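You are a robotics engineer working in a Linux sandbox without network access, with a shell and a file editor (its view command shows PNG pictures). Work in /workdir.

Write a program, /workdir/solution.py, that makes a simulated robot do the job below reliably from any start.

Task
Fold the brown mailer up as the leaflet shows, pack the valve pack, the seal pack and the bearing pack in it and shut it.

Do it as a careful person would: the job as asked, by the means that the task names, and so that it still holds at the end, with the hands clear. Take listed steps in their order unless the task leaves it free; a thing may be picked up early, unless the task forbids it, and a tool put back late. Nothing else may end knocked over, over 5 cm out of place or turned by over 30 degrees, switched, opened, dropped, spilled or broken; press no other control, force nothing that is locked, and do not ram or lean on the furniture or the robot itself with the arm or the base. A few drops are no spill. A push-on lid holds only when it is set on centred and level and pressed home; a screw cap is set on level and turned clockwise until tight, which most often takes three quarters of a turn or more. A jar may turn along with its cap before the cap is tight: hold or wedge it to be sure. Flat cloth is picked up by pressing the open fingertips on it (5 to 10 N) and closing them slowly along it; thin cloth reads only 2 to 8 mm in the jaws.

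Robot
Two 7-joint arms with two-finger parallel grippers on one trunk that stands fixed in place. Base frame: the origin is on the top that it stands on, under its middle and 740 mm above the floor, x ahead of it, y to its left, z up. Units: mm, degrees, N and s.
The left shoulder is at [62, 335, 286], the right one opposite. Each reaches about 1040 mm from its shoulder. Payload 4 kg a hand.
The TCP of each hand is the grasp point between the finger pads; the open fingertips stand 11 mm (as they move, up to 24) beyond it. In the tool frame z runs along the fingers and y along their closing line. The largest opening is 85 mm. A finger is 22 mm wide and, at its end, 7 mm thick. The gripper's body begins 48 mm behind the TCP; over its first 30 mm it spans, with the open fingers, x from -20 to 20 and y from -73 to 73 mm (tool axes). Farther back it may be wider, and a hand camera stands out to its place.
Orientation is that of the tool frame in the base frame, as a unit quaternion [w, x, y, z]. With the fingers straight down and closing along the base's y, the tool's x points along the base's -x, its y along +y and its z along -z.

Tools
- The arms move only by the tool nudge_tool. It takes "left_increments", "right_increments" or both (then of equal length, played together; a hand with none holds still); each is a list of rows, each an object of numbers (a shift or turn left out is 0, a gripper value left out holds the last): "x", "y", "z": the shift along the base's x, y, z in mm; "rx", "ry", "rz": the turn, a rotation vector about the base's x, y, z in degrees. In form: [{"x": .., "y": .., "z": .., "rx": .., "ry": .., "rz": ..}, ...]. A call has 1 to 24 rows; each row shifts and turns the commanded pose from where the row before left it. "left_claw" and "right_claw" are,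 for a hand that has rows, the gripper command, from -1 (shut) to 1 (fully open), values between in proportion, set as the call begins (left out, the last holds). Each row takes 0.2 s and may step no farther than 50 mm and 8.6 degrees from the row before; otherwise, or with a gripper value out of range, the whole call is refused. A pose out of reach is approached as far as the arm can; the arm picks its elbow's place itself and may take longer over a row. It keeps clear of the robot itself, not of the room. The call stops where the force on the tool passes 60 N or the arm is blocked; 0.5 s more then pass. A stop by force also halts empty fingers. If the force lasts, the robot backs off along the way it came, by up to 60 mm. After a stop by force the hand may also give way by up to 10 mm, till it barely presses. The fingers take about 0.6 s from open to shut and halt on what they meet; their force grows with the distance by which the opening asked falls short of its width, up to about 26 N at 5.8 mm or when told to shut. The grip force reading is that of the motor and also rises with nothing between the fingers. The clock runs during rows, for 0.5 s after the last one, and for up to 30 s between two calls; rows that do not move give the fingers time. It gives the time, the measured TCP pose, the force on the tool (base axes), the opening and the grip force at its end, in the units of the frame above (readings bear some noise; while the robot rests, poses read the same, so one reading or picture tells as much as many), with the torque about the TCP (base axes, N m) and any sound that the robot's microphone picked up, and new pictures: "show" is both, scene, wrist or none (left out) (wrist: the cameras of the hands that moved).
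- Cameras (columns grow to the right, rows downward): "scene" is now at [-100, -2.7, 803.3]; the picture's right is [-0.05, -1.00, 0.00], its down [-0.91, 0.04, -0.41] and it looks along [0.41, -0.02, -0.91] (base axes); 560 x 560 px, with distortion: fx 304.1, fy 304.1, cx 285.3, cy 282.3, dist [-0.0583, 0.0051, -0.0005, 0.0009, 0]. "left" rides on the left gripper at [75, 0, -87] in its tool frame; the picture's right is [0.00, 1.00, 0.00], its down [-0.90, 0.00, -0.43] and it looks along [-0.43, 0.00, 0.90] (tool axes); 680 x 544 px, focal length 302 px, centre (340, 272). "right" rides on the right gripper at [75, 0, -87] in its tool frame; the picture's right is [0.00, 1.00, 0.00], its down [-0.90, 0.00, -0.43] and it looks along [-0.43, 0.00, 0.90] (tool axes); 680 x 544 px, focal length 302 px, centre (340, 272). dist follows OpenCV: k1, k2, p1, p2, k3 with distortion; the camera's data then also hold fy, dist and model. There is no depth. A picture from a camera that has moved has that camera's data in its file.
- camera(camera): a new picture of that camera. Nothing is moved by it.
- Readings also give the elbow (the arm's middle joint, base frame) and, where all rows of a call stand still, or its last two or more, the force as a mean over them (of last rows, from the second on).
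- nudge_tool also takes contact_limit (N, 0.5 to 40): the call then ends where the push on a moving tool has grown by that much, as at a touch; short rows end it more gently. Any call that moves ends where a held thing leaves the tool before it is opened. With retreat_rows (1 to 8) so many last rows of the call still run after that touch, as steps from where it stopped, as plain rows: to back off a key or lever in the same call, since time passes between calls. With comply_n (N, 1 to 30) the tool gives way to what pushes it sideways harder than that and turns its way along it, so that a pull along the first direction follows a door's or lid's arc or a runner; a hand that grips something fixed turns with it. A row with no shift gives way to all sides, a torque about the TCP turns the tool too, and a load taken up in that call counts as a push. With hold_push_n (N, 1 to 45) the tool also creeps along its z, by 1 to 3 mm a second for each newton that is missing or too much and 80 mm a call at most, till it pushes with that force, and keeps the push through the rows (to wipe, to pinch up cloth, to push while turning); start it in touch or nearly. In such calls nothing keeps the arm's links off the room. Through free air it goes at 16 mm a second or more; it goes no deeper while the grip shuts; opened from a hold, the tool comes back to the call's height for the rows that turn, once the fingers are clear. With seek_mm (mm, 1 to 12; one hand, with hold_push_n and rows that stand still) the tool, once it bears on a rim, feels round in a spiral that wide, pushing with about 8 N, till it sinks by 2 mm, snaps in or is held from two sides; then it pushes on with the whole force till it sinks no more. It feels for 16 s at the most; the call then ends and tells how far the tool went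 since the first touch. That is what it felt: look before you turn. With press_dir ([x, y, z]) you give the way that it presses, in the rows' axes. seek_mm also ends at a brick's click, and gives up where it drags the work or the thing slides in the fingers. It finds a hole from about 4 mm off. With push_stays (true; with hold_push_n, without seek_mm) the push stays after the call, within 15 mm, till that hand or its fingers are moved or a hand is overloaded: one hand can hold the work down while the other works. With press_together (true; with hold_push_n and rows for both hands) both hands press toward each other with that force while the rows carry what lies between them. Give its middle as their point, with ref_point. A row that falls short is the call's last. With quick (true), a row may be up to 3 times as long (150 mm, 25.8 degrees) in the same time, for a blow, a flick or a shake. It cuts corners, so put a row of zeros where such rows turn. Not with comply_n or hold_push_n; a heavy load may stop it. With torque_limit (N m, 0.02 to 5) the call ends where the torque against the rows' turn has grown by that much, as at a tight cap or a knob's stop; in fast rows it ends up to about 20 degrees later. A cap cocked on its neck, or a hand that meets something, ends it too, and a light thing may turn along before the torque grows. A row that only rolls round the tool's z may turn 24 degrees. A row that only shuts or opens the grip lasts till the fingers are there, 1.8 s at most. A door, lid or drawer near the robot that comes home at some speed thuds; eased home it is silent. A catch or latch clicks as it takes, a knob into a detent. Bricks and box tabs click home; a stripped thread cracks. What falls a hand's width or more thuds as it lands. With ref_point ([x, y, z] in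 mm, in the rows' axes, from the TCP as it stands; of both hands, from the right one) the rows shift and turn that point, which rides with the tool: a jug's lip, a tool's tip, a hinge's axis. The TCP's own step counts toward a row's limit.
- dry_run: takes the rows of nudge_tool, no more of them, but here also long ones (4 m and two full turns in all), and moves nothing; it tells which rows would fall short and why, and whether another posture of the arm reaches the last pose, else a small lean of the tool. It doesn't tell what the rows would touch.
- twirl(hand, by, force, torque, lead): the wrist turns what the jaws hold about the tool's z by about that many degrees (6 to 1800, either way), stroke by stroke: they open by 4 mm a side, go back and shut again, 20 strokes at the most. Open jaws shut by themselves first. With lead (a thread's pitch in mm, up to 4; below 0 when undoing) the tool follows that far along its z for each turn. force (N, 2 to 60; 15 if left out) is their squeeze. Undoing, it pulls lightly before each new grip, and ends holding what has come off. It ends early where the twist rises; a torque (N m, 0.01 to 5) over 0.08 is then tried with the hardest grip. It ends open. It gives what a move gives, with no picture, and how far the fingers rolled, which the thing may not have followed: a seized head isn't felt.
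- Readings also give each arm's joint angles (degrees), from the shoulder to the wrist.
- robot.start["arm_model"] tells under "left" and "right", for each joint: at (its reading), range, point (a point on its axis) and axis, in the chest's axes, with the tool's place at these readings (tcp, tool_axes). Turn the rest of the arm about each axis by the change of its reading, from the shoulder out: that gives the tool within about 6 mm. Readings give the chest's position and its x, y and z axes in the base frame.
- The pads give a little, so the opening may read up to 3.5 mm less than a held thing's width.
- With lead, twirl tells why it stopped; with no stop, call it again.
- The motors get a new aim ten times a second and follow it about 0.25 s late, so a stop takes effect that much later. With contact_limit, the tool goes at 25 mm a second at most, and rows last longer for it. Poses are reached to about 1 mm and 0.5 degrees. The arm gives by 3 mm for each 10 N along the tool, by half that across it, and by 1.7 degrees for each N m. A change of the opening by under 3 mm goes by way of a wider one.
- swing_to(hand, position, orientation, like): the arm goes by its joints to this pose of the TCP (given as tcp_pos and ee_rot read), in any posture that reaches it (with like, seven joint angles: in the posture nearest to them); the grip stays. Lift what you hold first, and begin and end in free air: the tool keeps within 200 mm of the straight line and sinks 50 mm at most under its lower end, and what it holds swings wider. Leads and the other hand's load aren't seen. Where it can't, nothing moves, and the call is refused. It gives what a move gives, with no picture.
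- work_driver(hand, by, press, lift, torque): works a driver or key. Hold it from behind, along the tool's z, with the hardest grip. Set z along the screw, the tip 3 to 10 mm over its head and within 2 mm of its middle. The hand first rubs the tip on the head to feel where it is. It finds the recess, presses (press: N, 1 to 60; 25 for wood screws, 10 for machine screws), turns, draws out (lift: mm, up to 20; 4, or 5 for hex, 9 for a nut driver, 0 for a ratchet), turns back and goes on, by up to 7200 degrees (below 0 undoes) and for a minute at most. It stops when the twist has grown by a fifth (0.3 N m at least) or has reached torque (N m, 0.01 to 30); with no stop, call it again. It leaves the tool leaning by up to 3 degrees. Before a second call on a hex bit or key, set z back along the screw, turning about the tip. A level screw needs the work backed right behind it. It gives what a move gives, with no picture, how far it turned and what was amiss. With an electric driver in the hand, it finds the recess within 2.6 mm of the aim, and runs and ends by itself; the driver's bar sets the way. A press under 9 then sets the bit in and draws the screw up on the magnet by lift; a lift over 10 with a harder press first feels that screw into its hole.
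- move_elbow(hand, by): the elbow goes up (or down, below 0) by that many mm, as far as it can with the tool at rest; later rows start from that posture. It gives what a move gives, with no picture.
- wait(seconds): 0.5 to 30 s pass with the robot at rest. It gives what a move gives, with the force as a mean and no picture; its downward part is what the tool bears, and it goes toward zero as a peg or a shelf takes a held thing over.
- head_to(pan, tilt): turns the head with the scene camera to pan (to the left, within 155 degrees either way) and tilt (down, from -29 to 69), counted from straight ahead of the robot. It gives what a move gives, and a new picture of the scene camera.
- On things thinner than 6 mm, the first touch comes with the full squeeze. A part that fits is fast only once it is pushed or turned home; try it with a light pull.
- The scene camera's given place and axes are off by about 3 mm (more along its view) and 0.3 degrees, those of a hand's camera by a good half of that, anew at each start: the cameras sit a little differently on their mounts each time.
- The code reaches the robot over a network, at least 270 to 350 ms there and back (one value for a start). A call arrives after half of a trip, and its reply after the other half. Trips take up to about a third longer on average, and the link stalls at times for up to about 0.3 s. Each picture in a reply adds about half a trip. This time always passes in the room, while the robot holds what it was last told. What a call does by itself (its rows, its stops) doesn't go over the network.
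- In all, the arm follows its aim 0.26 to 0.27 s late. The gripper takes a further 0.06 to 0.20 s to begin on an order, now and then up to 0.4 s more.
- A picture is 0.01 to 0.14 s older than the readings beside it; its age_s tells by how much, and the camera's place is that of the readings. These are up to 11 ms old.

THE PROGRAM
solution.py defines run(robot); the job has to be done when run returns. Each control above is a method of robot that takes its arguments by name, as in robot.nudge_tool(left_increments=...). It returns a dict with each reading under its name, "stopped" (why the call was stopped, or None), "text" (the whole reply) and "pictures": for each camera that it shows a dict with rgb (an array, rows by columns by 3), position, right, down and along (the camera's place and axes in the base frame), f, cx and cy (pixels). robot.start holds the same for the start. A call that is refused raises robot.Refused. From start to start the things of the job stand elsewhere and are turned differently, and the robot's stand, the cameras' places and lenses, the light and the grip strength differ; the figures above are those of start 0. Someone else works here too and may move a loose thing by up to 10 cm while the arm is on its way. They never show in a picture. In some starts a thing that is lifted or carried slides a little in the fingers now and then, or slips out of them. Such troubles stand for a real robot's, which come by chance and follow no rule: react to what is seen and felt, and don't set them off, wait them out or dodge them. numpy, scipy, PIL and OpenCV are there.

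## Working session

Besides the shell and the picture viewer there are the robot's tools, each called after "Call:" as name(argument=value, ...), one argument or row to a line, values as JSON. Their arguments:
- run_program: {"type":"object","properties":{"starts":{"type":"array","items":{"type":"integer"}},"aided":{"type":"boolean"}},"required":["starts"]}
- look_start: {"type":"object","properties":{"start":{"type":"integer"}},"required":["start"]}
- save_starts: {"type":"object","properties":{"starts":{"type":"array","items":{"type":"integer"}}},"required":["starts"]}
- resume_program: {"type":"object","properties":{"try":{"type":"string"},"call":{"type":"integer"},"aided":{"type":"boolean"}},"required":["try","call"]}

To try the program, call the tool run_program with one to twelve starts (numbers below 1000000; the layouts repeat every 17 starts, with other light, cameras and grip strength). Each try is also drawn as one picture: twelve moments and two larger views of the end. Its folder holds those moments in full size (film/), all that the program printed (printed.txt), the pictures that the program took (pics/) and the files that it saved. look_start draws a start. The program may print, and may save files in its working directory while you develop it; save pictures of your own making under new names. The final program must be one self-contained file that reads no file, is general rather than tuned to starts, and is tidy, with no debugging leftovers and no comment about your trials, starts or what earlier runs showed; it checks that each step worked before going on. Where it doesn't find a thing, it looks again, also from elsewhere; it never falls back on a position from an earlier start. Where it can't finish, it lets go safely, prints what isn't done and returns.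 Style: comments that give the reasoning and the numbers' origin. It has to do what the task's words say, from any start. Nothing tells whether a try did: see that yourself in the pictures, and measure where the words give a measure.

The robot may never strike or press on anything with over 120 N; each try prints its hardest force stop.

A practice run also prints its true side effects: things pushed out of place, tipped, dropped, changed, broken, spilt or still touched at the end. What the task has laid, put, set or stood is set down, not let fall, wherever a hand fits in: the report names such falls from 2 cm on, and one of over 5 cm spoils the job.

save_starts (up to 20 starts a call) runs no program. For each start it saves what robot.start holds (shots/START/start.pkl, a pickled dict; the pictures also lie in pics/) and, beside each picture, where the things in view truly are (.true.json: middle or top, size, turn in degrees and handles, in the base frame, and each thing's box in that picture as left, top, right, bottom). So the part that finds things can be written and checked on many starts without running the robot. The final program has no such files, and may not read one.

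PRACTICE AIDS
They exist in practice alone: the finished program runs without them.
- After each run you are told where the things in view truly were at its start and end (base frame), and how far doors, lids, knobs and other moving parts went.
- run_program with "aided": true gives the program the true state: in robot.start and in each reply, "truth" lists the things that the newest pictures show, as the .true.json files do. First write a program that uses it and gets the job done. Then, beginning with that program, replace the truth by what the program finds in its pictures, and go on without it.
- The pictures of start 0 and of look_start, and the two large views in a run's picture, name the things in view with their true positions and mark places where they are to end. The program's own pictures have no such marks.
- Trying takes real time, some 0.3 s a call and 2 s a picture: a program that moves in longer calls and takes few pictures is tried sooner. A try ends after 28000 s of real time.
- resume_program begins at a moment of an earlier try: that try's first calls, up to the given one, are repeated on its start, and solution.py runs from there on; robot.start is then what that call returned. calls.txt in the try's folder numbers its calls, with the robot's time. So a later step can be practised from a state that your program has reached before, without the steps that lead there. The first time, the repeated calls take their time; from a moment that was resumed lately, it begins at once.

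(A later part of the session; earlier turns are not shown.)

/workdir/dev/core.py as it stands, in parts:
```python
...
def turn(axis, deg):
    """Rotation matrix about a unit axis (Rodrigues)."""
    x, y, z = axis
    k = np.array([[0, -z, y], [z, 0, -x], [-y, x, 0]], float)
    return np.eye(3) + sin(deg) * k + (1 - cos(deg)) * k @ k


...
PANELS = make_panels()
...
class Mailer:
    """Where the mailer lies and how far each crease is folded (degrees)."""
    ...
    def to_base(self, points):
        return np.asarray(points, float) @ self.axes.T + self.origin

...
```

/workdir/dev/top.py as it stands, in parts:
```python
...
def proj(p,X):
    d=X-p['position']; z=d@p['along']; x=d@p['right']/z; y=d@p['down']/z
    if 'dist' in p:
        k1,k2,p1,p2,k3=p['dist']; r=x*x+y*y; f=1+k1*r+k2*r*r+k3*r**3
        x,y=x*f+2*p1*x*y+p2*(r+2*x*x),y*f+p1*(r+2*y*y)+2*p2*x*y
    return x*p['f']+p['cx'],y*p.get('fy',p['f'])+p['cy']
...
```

```bash
cd /workdir && cat dev/rig.py dev/dbg.py dev/e1.py
```

```text
class Trouble(Exception):
    """A step did not work and cannot be put right."""


class Rig:
    """Both arms: keeps their commanded poses, plays paths and plans free moves."""

    def __init__(self, robot):
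        self.robot, self.reply = robot, robot.start
        self.arms = {h: Arm(robot.start, h) for h in HANDS}
        self.aim = {h: self.pose(h) for h in HANDS}
        self.opening = {h: 85.0 for h in HANDS}
        self.fixed = POST
        self.pressing = set()

    # -- readings

    def pose(self, hand):
        w, x, y, z = self.reply[hand + "_ee_rot"]
        return np.array(self.reply[hand + "_tcp_pos"], float), Rotation.from_quat([x, y, z, w]).as_matrix()

    def point(self, hand, part):
        place, axes = self.pose(hand)
        return place + axes @ np.asarray(part, float)

    def force(self, hand):
        return np.array(self.reply[hand + "_contact_force"], float)

    def width(self, hand):
        return self.reply[hand + "_gripper_width"]

    def picture(self, camera):
        return self.robot.camera(camera=camera)["pictures"][camera]

    # -- plain moves

    def play(self, paths, grip=None, step=45.0, swivel=8.0, rest=0, **options):
        """Run the hands through their poses side by side. True if something stopped them."""
        hands = list(paths)
        rows, at = {h: [] for h in hands}, {h: self.aim[h] for h in hands}
        for k in range(max(map(len, paths.values()))):
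            goal = {h: paths[h][min(k, len(paths[h]) - 1)] for h in hands}
            n = int(max(1, *np.ceil([np.divide(gap(at[h], goal[h]), (step, swivel)).max() - 1e-6 for h in hands])))
            for h in hands:
                spin = Rotation.from_matrix(goal[h][1] @ at[h][1].T).as_rotvec(degrees=True)
                values = np.concatenate([goal[h][0] - at[h][0], spin]) / n
                rows[h] += [dict(zip(("x", "y", "z", "rx", "ry", "rz"), values.tolist()))] * n
            at = goal
        for h in hands:
            rows[h] += [{"x": 0.0}] * rest
        self.opening.update(grip or {})
        self.pressing -= set(hands)
        claws = {h + "_claw": float(np.clip(mm / 42.5 - 1, -1, 1)) for h, mm in (grip or {}).items()}
        for k in range(0, len(rows[hands[0]]), 24):
            self.reply = self.robot.nudge_tool(
                **{h + "_increments": rows[h][k:k + 24] for h in hands}, **claws, **options)
            if self.reply["stopped"] or "out of reach" in self.reply["text"]:
                self.aim.update({h: self.pose(h) for h in hands})
                return True
        self.aim.update(at)
        return False

    def move(self, hand, poses, grip=None, **options):
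        return self.play({hand: poses}, None if grip is None else {hand: grip}, **options)

    def press(self, hand, newtons):
        """Press along the fingers, and keep pressing while the other hand works."""
        self.move(hand, [self.aim[hand]], rest=3, hold_push_n=newtons, push_stays=True)
        self.aim[hand] = self.pose(hand)
        self.pressing.add(hand)

    def swing(self, hand, pose):
        """Go by the joints to the elbow-up posture that the plans assume."""
        x, y, z, w = Rotation.from_matrix(pose[1]).as_quat().tolist()
        self.reply = self.robot.swing_to(hand=hand, position=pose[0].tolist(), orientation=[w, x, y, z],
                                         like=self.arms[hand].joints(pose)[0].tolist())
        self.aim[hand] = self.pose(hand) if self.reply["stopped"] else pose

    # -- planning

    def survey(self, hand, poses, opening):
        """Least joint slack along a path, and the arm's balls at each pose."""
        arm, slack, balls, last = self.arms[hand], 90.0, [], None
        for pose in poses:
            found = arm.joints(pose)
            # A roll joint that jumps by half a turn has run through its end stop.
            if found is None or (last is not None and np.abs(found[0] - last).max() > 150):
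                return -90.0, []
            last = found[0]
            slack = min(slack, arm.slack(last))
            balls.append(arm.balls(pose, opening, *found[1:]))
        return slack, balls

    def free_path(self, hand, start, goal, other, cloud, opening):
        """A way up, across by the joints and down that clears the card, the room and the other arm."""
        arm = self.arms[hand]
        for height in (0, 130, 200, 290, 360):
            ends = [(np.array([*p[:2], max(p[2], height)]), axes) for p, axes in (start, goal)]
            joints = [arm.joints(pose) for pose in ends]
            if joints[0] is None or joints[1] is None:
                continue
            a, b = joints[0][0], joints[1][0]
            across = [arm.pose(a + t * (b - a)) for t in np.linspace(0, 1, 41)]
            path = refine([start, *across, goal], 20, 8)
            slack, balls = self.survey(hand, path, opening)
            if not balls:
                continue
            # The two ends are given; in between nothing may come much nearer than there.
            room = np.array([[hand_gap(p, opening, cloud), ball_gap(b[7:], self.fixed), ball_gap(b, other),
                              hand_corners(p, opening)[:, 2].min()] for p, b in zip(path, balls)])
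            if (room >= np.minimum((18, 15, 15, 40), np.minimum(room[0], room[-1]) - 2)).all():
                return thin(path)

    def travel(self, goals, cloud, grip=None):
        """Bring one hand or both through free air to their goals."""
        wide = {h: max(self.opening[h], (grip or {}).get(h, 0)) for h in HANDS}
        still = lambda h, pose: self.survey(h, [pose], wide[h])[1][0]
        for legs in self.orders(goals):
            at, paths = dict(self.aim), []
            for h, goal in legs:
                path = self.free_path(h, at[h], goal, still(OTHER[h], at[OTHER[h]]), cloud, wide[h])
                if path is None:
                    break
                at[h] = goal
                paths.append((h, path))
            else:
                break
        else:
            raise Trouble("no free way for the arms")
        moves = [{h: path[1:]} for h, path in paths]
        if len(paths) == 2 and paths[0][0] != paths[1][0]:
            (a, one), (b, two) = paths
            first, second = self.survey(a, one, wide[a])[1], self.survey(b, two, wide[b])[1]
            # Start the second arm as early as it stays clear of the first.
            for wait in range(0, len(one), 2):
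                if all(ball_gap(first[min(k, len(one) - 1)], second[np.clip(k - wait, 0, len(two) - 1)]) > 20
                       for k in range(1, max(len(one), len(two) + wait) - 1)):
                    moves = [{a: one[1:], b: (two[:1] * wait + two)[1:]}]
                    break
        for paths in moves:
            if self.play(paths, {h: mm for h, mm in (grip or {}).items() if h in paths}):
                raise Trouble("an arm was stopped on its way")
        for h, goal in goals.items():
            if gap(self.pose(h), goal)[0] > 2.5:
                self.aim[h] = self.pose(h)

    def orders(self, goals):
        """Orders in which the hands can go: directly, or with one of them drawn back first."""
        yield from itertools.permutations(goals.items())
        for h in HANDS:
            if h not in self.pressing or h in goals:
                rest = [(o, pose) for o, pose in goals.items() if o != h]
                yield [(h, self.parked(h)), *rest, *([(h, goals[h])] if h in goals else [])]

    def parked(self, hand):
        """High up, a hand's length in front of its own shoulder and a little inward."""
        side = np.sign(self.arms[hand].shoulder[1])
        return self.arms[hand].shoulder * (1, 1, 0) + (260, -60 * side, 330), frame(-W, U)


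def thin(path):
    """Drop poses from a fine path so that the rest are about one full row apart."""
    out = [path[0]]
    for k in range(1, len(path) - 1):
        shift, angle = gap(out[-1], path[k + 1])
        bend = np.linalg.norm(path[k][0] - out[-1][0]) + np.linalg.norm(path[k + 1][0] - path[k][0]) - shift
        if shift > 45 or angle > 8 or bend > 3:
            out.append(path[k])
    return out + [path[-1]]

# ---- development helpers (not part of the final program)
from PIL import Image
import pickle
np.set_printoptions(precision=1,suppress=True,linewidth=200)
MOCK=globals().get('MOCK',False)
NAMES={'front wall':'front','back wall':'back','lid':'lid','tuck flap':'tuck'}
for _s,_n in ((1,'right'),(-1,'left')):
    for _a,_b in (('front ear','front ear'),('back ear','back ear'),('outer wall','outer'),('wall top','top'),('inner wall','inner'),('lid wing','wing')): NAMES[f'{_n} {_a}']=(_b,_s)
def short(n): return n if isinstance(n,str) else ''.join(w[0] for w in n[0].split())+'+-'[n[1]<0]
def true_mailer(reply,old=None,show=True):
    T={t['name'].replace('brown mailer ',''):t for t in reply.get('truth') or []}
    folds={NAMES[n]:t['now'] for n,t in T.items() if n in NAMES}
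    m=T.get('brown mailer')
    if show and not MOCK: print('  TRUE',m and (m['centre'],m['yaw'],m['tilt']),' '.join(f'{short(n)}={a}' for n,a in sorted(folds.items(),key=lambda t:short(t[0])) if abs(a)>.7))
    if MOCK and old is not None: return old
    if m is None: return old.folded(folds)
    return Mailer(*m['centre'][:2],m['yaw'],(old.folds if old else {})|folds)
def peek(rig,m,camera='scene',name=None):
    r=rig.robot.camera(camera=camera)
    if name and not MOCK: Image.fromarray(r['pictures'][camera]['rgb']).save(name+'.png')
    return true_mailer(r,m)
def rep(rig,m,h,tag,part=(0,0,TIP)):
    extra=[l for l in rig.reply['text'].split('\n') if any(w in l for w in ('sound','hear','click','reach','itself','crack'))]
    if not MOCK: print(tag,h[0],m.from_base(rig.point(h,part)),'F',rig.force(h)@m.axes,'w',rig.width(h),*extra)
def hold(rig,m,h,pt,axes,N=25):
    part=(0,0,TIP); P=lambda w:m.pose((*pt,w),axes,part)
    rig.move(h,[P(9)]); rig.move(h,[P(-2)],contact_limit=3,step=4); rig.press(h,N); rep(rig,m,h,'hold')
def run(robot):
    rig=Rig(robot); m=true_mailer(robot.start)
    # drag with two open fingertips
    A=frame(-W,-V); part=(0,0,reach(85))
    rig.travel({'right':m.pose((0,0,40),A,part),'left':rig.parked('left')},m.cloud())
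    rig.move('right',[m.pose((0,0,9),A,part)]); rig.move('right',[m.pose((0,0,-2),A,part)],contact_limit=3,step=4); rep(rig,m,'right','touch',part)
    g=m.moved(335,0,90); w=m.from_base(rig.point('right',part))[2]
    rig.move('right',[rig.aim['right']]*3+[g.pose((0,0,w),A,part)],step=12,swivel=3,hold_push_n=10); rep(rig,g,'right','dragged',part)
    rig.aim['right']=rig.pose('right')
    H=frame((sin(10),-0,-cos(10)),-U)
    rig.move('right',[g.pose((0,0,40),A,part)]); m=peek(rig,g)
    E=(-PAD_X,0,TIP); A=frame(-W,-V); L=lambda v,w,u=30:m.pose((u,v,w),A,E)
    H=frame((0,0,-1),-U)
    rig.travel({'right':m.pose((0,45,40),H,(0,0,TIP)),'left':L(-136,40)},m.cloud(),{'left':0,'right':0})
    hold(rig,m,'right',(0,45),H)
    rig.move('left',[L(-135,5),L(-135,1)]); rig.move('left',[L(-124,1)],contact_limit=3,step=2); rep(rig,m,'left','edge',E)
    v0=m.from_base(rig.point('left',E))[1]; r=-66.5-v0-3
    rig.move('left',[L(v0-.5,-.5),L(v0+3,-.5),L(v0+3,-.5)]+[L(-66.5-r*cos(a),-.5+r*sin(a)-a/12) for a in (3,7,12,18,25,32,40)]+[L(-100,40),L(-85,42)]); rep(rig,m,'left','up',E)
    def F(a,r=52):
        p=m.folded({'front':a}).on('front',(30+.8*max(0,a-90),-66.5-r,0)); return m.pose(p,A,E)
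    def fold(a): rig.move('left',[F(b) for b in np.linspace(90,a,4)],rest=2); rep(rig,m,'left',f'f{a}',E)
    def off(): rig.move('left',[F(95),L(-115,45)]); peek(rig,m)
    fold(91); robot.wait(seconds=12); rig.move('left',[F(91)],rest=2); rep(rig,m,'left','relaxed',E); off()
    fold(136); off()
    fold(150); peek(rig,m); robot.wait(seconds=8); off()
    # bend back
    B=frame(-W,-V); Eb=(PAD_X,0,TIP)
    rig.move('left',[L(-115,85,80),L(-30,85,80),L(-30,45,80)])
    rig.move('left',[m.pose(m.folded({'front':a}).on('front',(80,-66.5-50,3)),B,Eb) for a in (80,60,45,30)],rest=2); rep(rig,m,'left','back',Eb)
    rig.move('left',[L(-50,85,80)]); peek(rig,m)
```

Call:
run_program(
  starts=[12],
  aided=true,
)

```text
start 12: the program ran to its end; ended at 75 s after 31 calls; force stops 0; side effects: spares mailer is still touched; picture: runs/012_start12/film.png
truly, at the start (base frame, mm): brown mailer middle [265.0, -62.0, 2.0], turned 105.0 degrees; valve pack middle [279.0, -392.0, 10.0], turned 102.0 degrees; brown mailer inside top [262.0, -63.0, 3.0], turned 105.0 degrees; seal pack middle [171.0, -310.0, 9.0], turned 112.0 degrees; bearing pack middle [71.0, 183.0, 9.0], turned 96.0 degrees; brown mailer left inner wall middle [320.0, -264.0, 2.0], turned to 0.0 degrees (shut 90.0, open 0.0); brown mailer front wall middle [360.0, -36.0, 2.0], turned to 0.0 degrees (shut 90.0, open 0.0); brown mailer left front ear middle [394.0, -167.0, 2.0], turned to -0.0 degrees (shut 90.0, open 0.0); brown mailer left wall top middle [311.0, -231.0, 2.0], turned to 0.0 degrees (shut 90.0, open 0.0); brown mailer left outer wall middle [302.0, -197.0, 2.0], turned to 0.0 degrees (shut 90.0, open 0.0); brown mailer right front ear middle [324.0, 93.0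, 2.0], turned to -0.0 degrees (shut 90.0, open 0.0); brown mailer left back ear middle [207.0, -217.0, 2.0], turned to 0.0 degrees (shut 90.0, open 0.0)
truly, at the end (base frame, mm): brown mailer middle [304.0, -32.0, 2.0], turned 104.0 degrees; valve pack middle [279.0, -392.0, 10.0], turned 102.0 degrees; brown mailer inside top [300.0, -33.0, 3.0], turned 104.0 degrees; seal pack middle [171.0, -310.0, 9.0], turned 112.0 degrees; bearing pack middle [71.0, 183.0, 9.0], turned 96.0 degrees; brown mailer back wall middle [209.0, -55.0, 2.0], turned to 0.0 degrees (shut 90.0, open 0.0); brown mailer right front ear middle [355.0, 120.0, 25.0], turned to -6.4 degrees (shut 90.0, open 0.0); brown mailer front wall middle [385.0, -12.0, 28.0], turned to 56.3 degrees (shut 90.0, open 0.0); brown mailer right outer wall middle [270.0, 104.0, 2.0], turned to 0.0 degrees (shut 90.0, open 0.0); brown mailer left back ear middle [242.0, -186.0, 2.0], turned to 0.0 degrees (shut 90.0, open 0.0); brown mailer right back ear middle [178.0, 76.0, 2.0], turned to 0.2 degrees (shut 90.0, open 0.0); brown mailer left outer wall middle [337.0, -168.0, 2.0], turned to 0.1 degrees (shut 90.0, open 0.0); brown mailer lid middle [115.0, -78.0, 2.0], turned to -0.0 degrees (shut 90.0, open 0.0); brown mailer right wall top middle [262.0, 138.0, 2.0], turned to -0.0 degrees (shut 90.0, open 0.0); brown mailer right inner wall middle [254.0, 171.0, 2.0], turned to -0.0 degrees (shut 90.0, open 0.0); brown mailer left wall top middle [346.0, -201.0, 2.0], turned to -0.0 degrees (shut 90.0, open 0.0)
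truly, parts that move: brown mailer left inner wall turns from 90 (shut) to 0 (open) degrees: 0 at the start, 0 to 0 on the way, 0 at the end; brown mailer front wall turns from 90 (shut) to 0 (open) degrees: 0 at the start, 0 to 144.9 on the way, 56.3 at the end; brown mailer left front ear turns from 90 (shut) to 0 (open) degrees: -0 at the start, -23.7 to -0 on the way, -6.4 at the end; brown mailer left wall top turns from 90 (shut) to 0 (open) degrees: 0 at the start, 0 to 0 on the way, -0 at the end; brown mailer left outer wall turns from 90 (shut) to 0 (open) degrees: 0 at the start, 0 to 0.2 on the way, 0.1 at the end; brown mailer right front ear turns from 90 (shut) to 0 (open) degrees: -0 at the start, -23.7 to -0 on the way, -6.4 at the end; brown mailer left back ear turns from 90 (shut) to 0 (open) degrees: 0 at the start, 0 to 0 on the way, 0 at the end; brown mailer back wall turns from 90 (shut) to 0 (open) degrees: -0 at the start, -0 to -0 on the way, 0 at the end
  TRUE ([265.0, -62.0, 2.0], 105.0, 0) 
touch r [-0.1  0.   3.1] F [0.1 0.5 0.3] w 85.3
dragged r [0.3 1.4 2.7] F [-3.1  4.6 11.8] w 85.8
  TRUE ([304.0, -33.0, 2.0], 104.0, 0) 
hold r [ 0.4 45.3  2.4] F [-4.5  4.2 25.5] w 0.0
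edge l [  30.5 -129.5    1.8] F [-0.1 -1.1  0.2] w 0.0
up l [ 29.4 -86.4  40.9] F [-1.3 -2.3 -1.3] w 0.0
f91 l [ 29.7 -68.6  52.6] F [-1.3 -3.5 -0.9] w 0.0
relaxed l [ 30.1 -68.4  52.6] F [-1.4 -2.6 -1.7] w 0.0
  TRUE ([304.0, -32.0, 2.0], 104.0, 0) front=52.1
f136 l [ 64.9 -31.6  39.3] F [-0.7 -3.5  1.6] w 0.0
  TRUE ([304.0, -32.0, 2.0], 104.0, 0) front=69.6
f150 l [ 72.2 -27.4  33. ] F [-4.9 -8.1  8.7] w 0.0
  TRUE ([304.0, -32.0, 2.0], 104.0, 0) fe+=-17.7 fe-=-17.7 front=143.2
  TRUE ([304.0, -32.0, 2.0], 104.0, 0) fe+=-9.4 fe-=-9.4 front=85.9
back l [  79.5 -108.7   27.3] F [-0.   1.1  0.6] w 0.0
  TRUE ([304.0, -32.0, 2.0], 104.0, 0) fe+=-6.4 fe-=-6.4 front=56.3
```

```bash
cd /workdir
cat dev/top.py; cat dev/mock.py; python3 - <<'E'
import json,glob
t=json.load(open(glob.glob('shots/5/pics/*scene.true.json')[0]))
t=t if isinstance(t,list) else t.get('things',t)
for x in t[:40]: print(x['name'], {k:v for k,v in x.items() if k not in('name',)} if 'pack' in x['name'] or 'mailer' not in x['name'] else '')
E
```

```text
import numpy as np, cv2, pickle, json
from PIL import Image
def proj(p,X):
    d=X-p['position']; z=d@p['along']; x=d@p['right']/z; y=d@p['down']/z
    if 'dist' in p:
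        k1,k2,p1,p2,k3=p['dist']; r=x*x+y*y; f=1+k1*r+k2*r*r+k3*r**3
        x,y=x*f+2*p1*x*y+p2*(r+2*x*x),y*f+p1*(r+2*y*y)+2*p2*x*y
    return x*p['f']+p['cx'],y*p.get('fy',p['f'])+p['cy']
S=.25
xs=np.arange(900,-500,-1/S); ys=np.arange(850,-850,-1/S); yy,xx=np.meshgrid(ys,xs)
W=Image.new('RGB',(len(ys)*4,len(xs)*5))
for i in range(17):
    p=pickle.load(open(f'shots/{i}/start.pkl','rb'))['pictures']['scene']
    x,y=proj(p,np.stack([xx,yy,0*xx],-1))
    im=cv2.remap(p['rgb'],x.astype('f4'),y.astype('f4'),cv2.INTER_LINEAR)
    for X in (0,200,400,600): cv2.line(im,(0,int((900-X)*S)),(999,int((900-X)*S)),(255,0,0))
    for Y in (-330,0,330): cv2.line(im,(int((850-Y)*S),0),(int((850-Y)*S),999),(255,0,0))
    cv2.putText(im,str(i),(5,25),0,.9,(255,0,255),2)
    W.paste(Image.fromarray(im),((i%4)*len(ys),(i//4)*len(xs)))
W.save('pics/m3.png')
# offline stand-in for the robot: kinematics only
import pickle, json, numpy as np
from scipy.spatial.transform import Rotation
class Mock:
    class Refused(Exception): pass
    def __init__(s,n,ns):
        s.ns=ns; s.start=pickle.load(open(f'/workdir/shots/{n}/start.pkl','rb')); s.t=0; s.calls=0; s.pics=0
        T={}
        for c in ('scene','left','right'):
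            for t in json.load(open(f'/workdir/shots/{n}/pics/000_{c}.true.json'))['things']: T[t['name']]=t
        s.start['truth']=list(T.values())
        s.arms={h:ns['Arm'](s.start,h) for h in ('left','right')}
        s.P={}; s.w={'left':85,'right':85}
        for h in s.arms:
            w,x,y,z=s.start[h+'_ee_rot']; s.P[h]=(np.array(s.start[h+'_tcp_pos']),Rotation.from_quat([x,y,z,w]).as_matrix())
    def reply(s,stopped=None):
        r=dict(s.start); r['stopped']=stopped; r['text']=''; r['time_s']=s.t; s.calls+=1
        for h,(p,R) in s.P.items():
            x,y,z,w=Rotation.from_matrix(R).as_quat(); r[h+'_tcp_pos']=list(p); r[h+'_ee_rot']=[w,x,y,z]; r[h+'_gripper_width']=s.w[h]
            j=s.arms[h].joints(s.P[h])
            if j: r[h+'_joint angles']=list(j[0]); r[h+'_elbow']=list(j[1])
        return r
    def nudge_tool(s,**k):
        n=0; worst={}
        for h in s.P:
            if h+'_claw' in k: s.w[h]=(k[h+'_claw']+1)*42.5
            n=max(n,len(k.get(h+'_increments',[])))
        assert 1<=n<=24
        stop=None
        if 'contact_limit' in k and getattr(s,'touch',True): n=max(1,int(n*.7)); stop='touch'
        for i in range(n):
            B={}
            for h in s.P:
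                if h+'_increments' in k:
                    r=k[h+'_increments'][i]; d=np.array([r.get(a,0) for a in ('x','y','z','rx','ry','rz')])
                    assert np.linalg.norm(d[:3])<=50 and np.linalg.norm(d[3:])<=8.6
                    s.P[h]=(s.P[h][0]+d[:3],Rotation.from_rotvec(d[3:],degrees=True).as_matrix()@s.P[h][1])
                j=s.arms[h].joints(s.P[h])
                if j is None: worst[h+' reach']=(-99,); continue
                sl=s.arms[h].slack(j[0])
                if sl<2: worst[h]=min(worst.get(h,(99,)),(round(sl),str(j[0].round())))
                B[h]=s.arms[h].balls(s.P[h],s.w[h],*j[1:])
                g=s.ns['ball_gap'](B[h][7:],s.ns['POST'])
                if g<3: worst[h+' post']=min(worst.get(h+' post',(99,)),(round(g),))
            if len(B)==2:
                g=s.ns['ball_gap'](*B.values())
                if g<3: worst['arms']=min(worst.get('arms',(99,)),(round(g),))
        s.t+=n*.2+.9
        if worst: print('!! MOCK call',s.calls,worst)
        return s.reply(stop)
    def swing_to(s,hand,position,orientation,like=None):
        w,x,y,z=orientation; s.P[hand]=(np.array(position),Rotation.from_quat([x,y,z,w]).as_matrix()); s.t+=5; return s.reply()
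    def wait(s,seconds): s.t+=seconds; return s.reply()
    def head_to(s,pan,tilt): s.t+=1.5; s.pics+=1; return s.reply()
    def camera(s,camera): s.t+=.4; s.pics+=1; return s.reply()
if __name__=='__main__':
    import sys,time
    for n in sys.argv[1:]:
        ns={'MOCK':True}; exec(compile(open('/workdir/solution.py').read(),'solution.py','exec'),ns)
        m=Mock(int(n),ns); t=time.time(); ns['run'](m); print('start',n,'sim',round(m.t),'calls',m.calls,'pics',m.pics,'cpu',round(time.time()-t,1))
brown mailer 
valve pack {'centre': [508.0, 626.0, 10.0], 'size': [85.0, 40.0, 20.0], 'yaw': -87.0, 'tilt': 0, 'foot_top_z': [0.0, 20.0]}
brown mailer inside 
seal pack {'centre': [574.0, 382.0, 9.0], 'size': [60.0, 45.0, 17.0], 'yaw': -91.0, 'tilt': 0, 'foot_top_z': [0.0, 17.0], 'box': [349, 220, 368, 237]}
bearing pack {'centre': [90.0, 158.0, 9.0], 'size': [75.0, 35.0, 17.0], 'yaw': 1.0, 'tilt': 0, 'foot_top_z': [0.0, 17.0], 'box': [300, 336, 325, 361]}
leaflet {'centre': [526.0, 15.0, 133.0], 'size': [420.0, 193.0, 265.0], 'yaw': -129.0, 'tilt': 0, 'foot_top_z': [0.0, 265.0], 'box': [388, 197, 530, 359]}
brown mailer left wall top 
brown mailer left inner wall 
brown mailer left outer wall 
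brown mailer tuck flap 
brown mailer left back ear 
brown mailer left front ear 
brown mailer lid 
brown mailer left lid wing 
brown mailer back wall 
brown mailer front wall 
```

```bash
cd /workdir && cat > dev/lay.py <<'E'
import sys,json,pickle
exec(open('dev/core.py').read())
from PIL import Image
exec(open('dev/top.py').read().split('S=.25')[0])
S=.27
xs=np.arange(850,-450,-1/S); ys=np.arange(800,-700,-1/S); yy,xx=np.meshgrid(ys,xs)
Wd=Image.new('RGB',(len(ys)*5,len(xs)*4))
px=lambda P:np.array([[(800-p[1])*S,(850-p[0])*S] for p in P]).round().astype(np.int32)
for i in range(17):
    p=pickle.load(open(f'shots/{i}/start.pkl','rb'))['pictures']['scene']
    x,y=proj(p,np.stack([xx,yy,0*xx],-1))
    im=cv2.remap(p['rgb'],x.astype('f4'),y.astype('f4'),cv2.INTER_LINEAR)
    T={}
    for c in ('scene','left','right'):
        for t in json.load(open(f'shots/{i}/pics/000_{c}.true.json'))['things']: T[t['name']]=t
    m=T['brown mailer']; M=Mailer(*m['centre'][:2],m['yaw'])
    for n,pn in PANELS.items(): cv2.polylines(im,[px(M.to_base([(*q,0) for q in pn[3]]))],True,(255,255,0))
    for n,t in T.items():
        if 'pack' in n or n=='leaflet':
            a,b=t['size'][:2]; R=turn(W,t['yaw']); cv2.polylines(im,[px([t['centre']+R@(s*a/2,r*b/2,0) for s,r in((1,1),(1,-1),(-1,-1),(-1,1))])],True,(255,0,0),2)
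    for c in ((0,0),(62,335),(62,-335)): cv2.circle(im,tuple(px([c])[0].tolist()),13,(0,255,255),1)
    cv2.putText(im,str(i),(5,25),0,.9,(255,0,255),2)
    Wd.paste(Image.fromarray(im),((i%5)*len(ys),(i//5)*len(xs)))
    print(i,[(n[:4],t['centre'][:2],t['yaw']) for n,t in T.items() if 'pack' in n or n=='leaflet'])
Wd.save('pics/lay.png')
E
python3 dev/lay.py
```

```text
0 [('valv', [294.0, -363.0], 155.0), ('seal', [110.0, -218.0], 10.0), ('bear', [166.0, 316.0], 117.0)]
1 [('valv', [309.0, -263.0], 145.0), ('seal', [124.0, -247.0], -170.0), ('bear', [226.0, 462.0], -44.0)]
2 [('valv', [274.0, -342.0], -24.0), ('seal', [16.0, -231.0], -80.0), ('bear', [165.0, 264.0], 178.0)]
3 [('valv', [210.0, -64.0], 154.0), ('seal', [130.0, 55.0], 161.0), ('bear', [66.0, 654.0], 27.0)]
4 [('valv', [141.0, -209.0], -161.0), ('seal', [201.0, -358.0], -116.0), ('bear', [213.0, 423.0], -112.0)]
5 [('valv', [508.0, 626.0], -87.0), ('seal', [574.0, 382.0], -91.0), ('bear', [90.0, 158.0], 1.0), ('leaf', [526.0, 15.0], -129.0)]
6 [('valv', [91.0, 211.0], 97.0), ('seal', [377.0, 52.0], 171.0), ('bear', [250.0, -430.0], 32.0), ('leaf', [572.0, -74.0], -90.0)]
7 [('valv', [143.0, -157.0], 176.0), ('seal', [272.0, -175.0], 134.0), ('bear', [249.0, 392.0], -139.0)]
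8 [('valv', [287.0, -348.0], -115.0), ('seal', [51.0, -211.0], 180.0), ('bear', [319.0, 338.0], -44.0)]
9 [('valv', [289.0, -363.0], 142.0), ('seal', [184.0, -382.0], 93.0), ('bear', [291.0, 244.0], -39.0)]
10 [('valv', [43.0, 184.0], -47.0), ('seal', [245.0, 156.0], 175.0), ('bear', [254.0, -447.0], -15.0), ('leaf', [602.0, -231.0], -93.0)]
11 [('valv', [247.0, -588.0], -51.0), ('seal', [-7.0, -600.0], 140.0), ('bear', [121.0, 103.0], 162.0)]
12 [('valv', [279.0, -392.0], 102.0), ('seal', [171.0, -310.0], 112.0), ('bear', [71.0, 183.0], 96.0)]
13 [('valv', [528.0, 603.0], -179.0), ('seal', [533.0, 455.0], 157.0), ('bear', [167.0, 127.0], -71.0), ('leaf', [591.0, 112.0], -123.0)]
14 [('valv', [237.0, -383.0], 180.0), ('seal', [339.0, -372.0], -25.0), ('bear', [117.0, 215.0], 73.0)]
15 [('valv', [64.0, -148.0], 146.0), ('seal', [316.0, -118.0], -1.0), ('bear', [224.0, 497.0], 122.0)]
16 [('valv', [200.0, -694.0], 46.0), ('seal', [29.0, -637.0], 75.0), ('bear', [257.0, 51.0], 77.0)]
```

View /workdir/pics/lay.png

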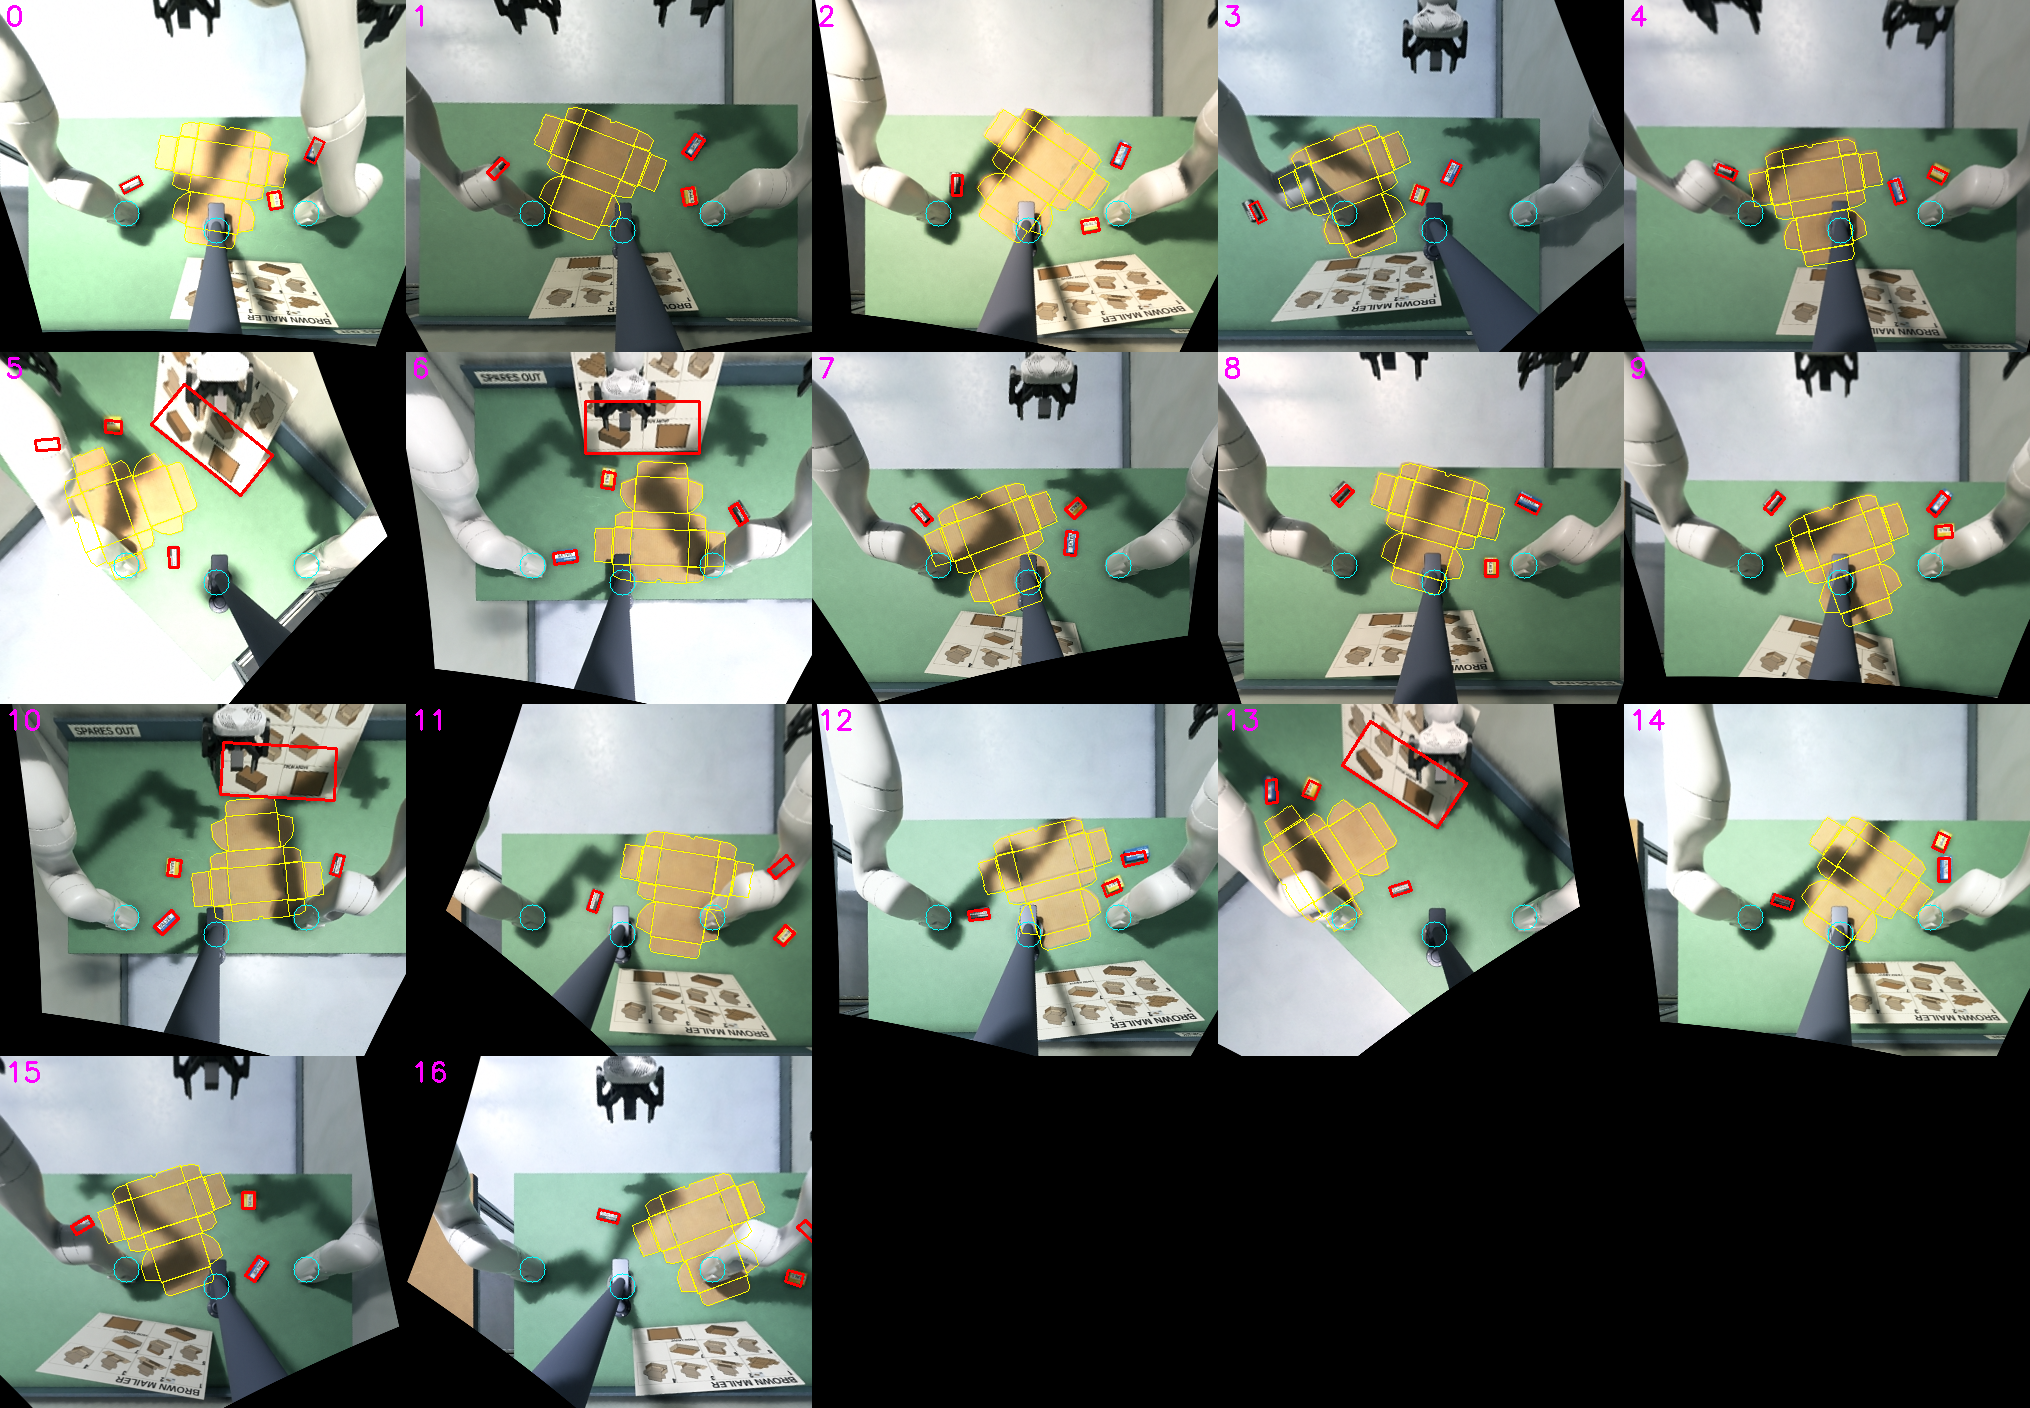

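```bash
cd /workdir && python3 - <<'E'
from PIL import Image
ims=[Image.open(f'shots/{i}/pics/000_scene.png') for i in (3,16,5)]
W=Image.new('RGB',(1680,560))
for k,im in enumerate(ims): W.paste(im,(560*k,0))
W.save('pics/a.png')
E
```

```text
(no output)
```

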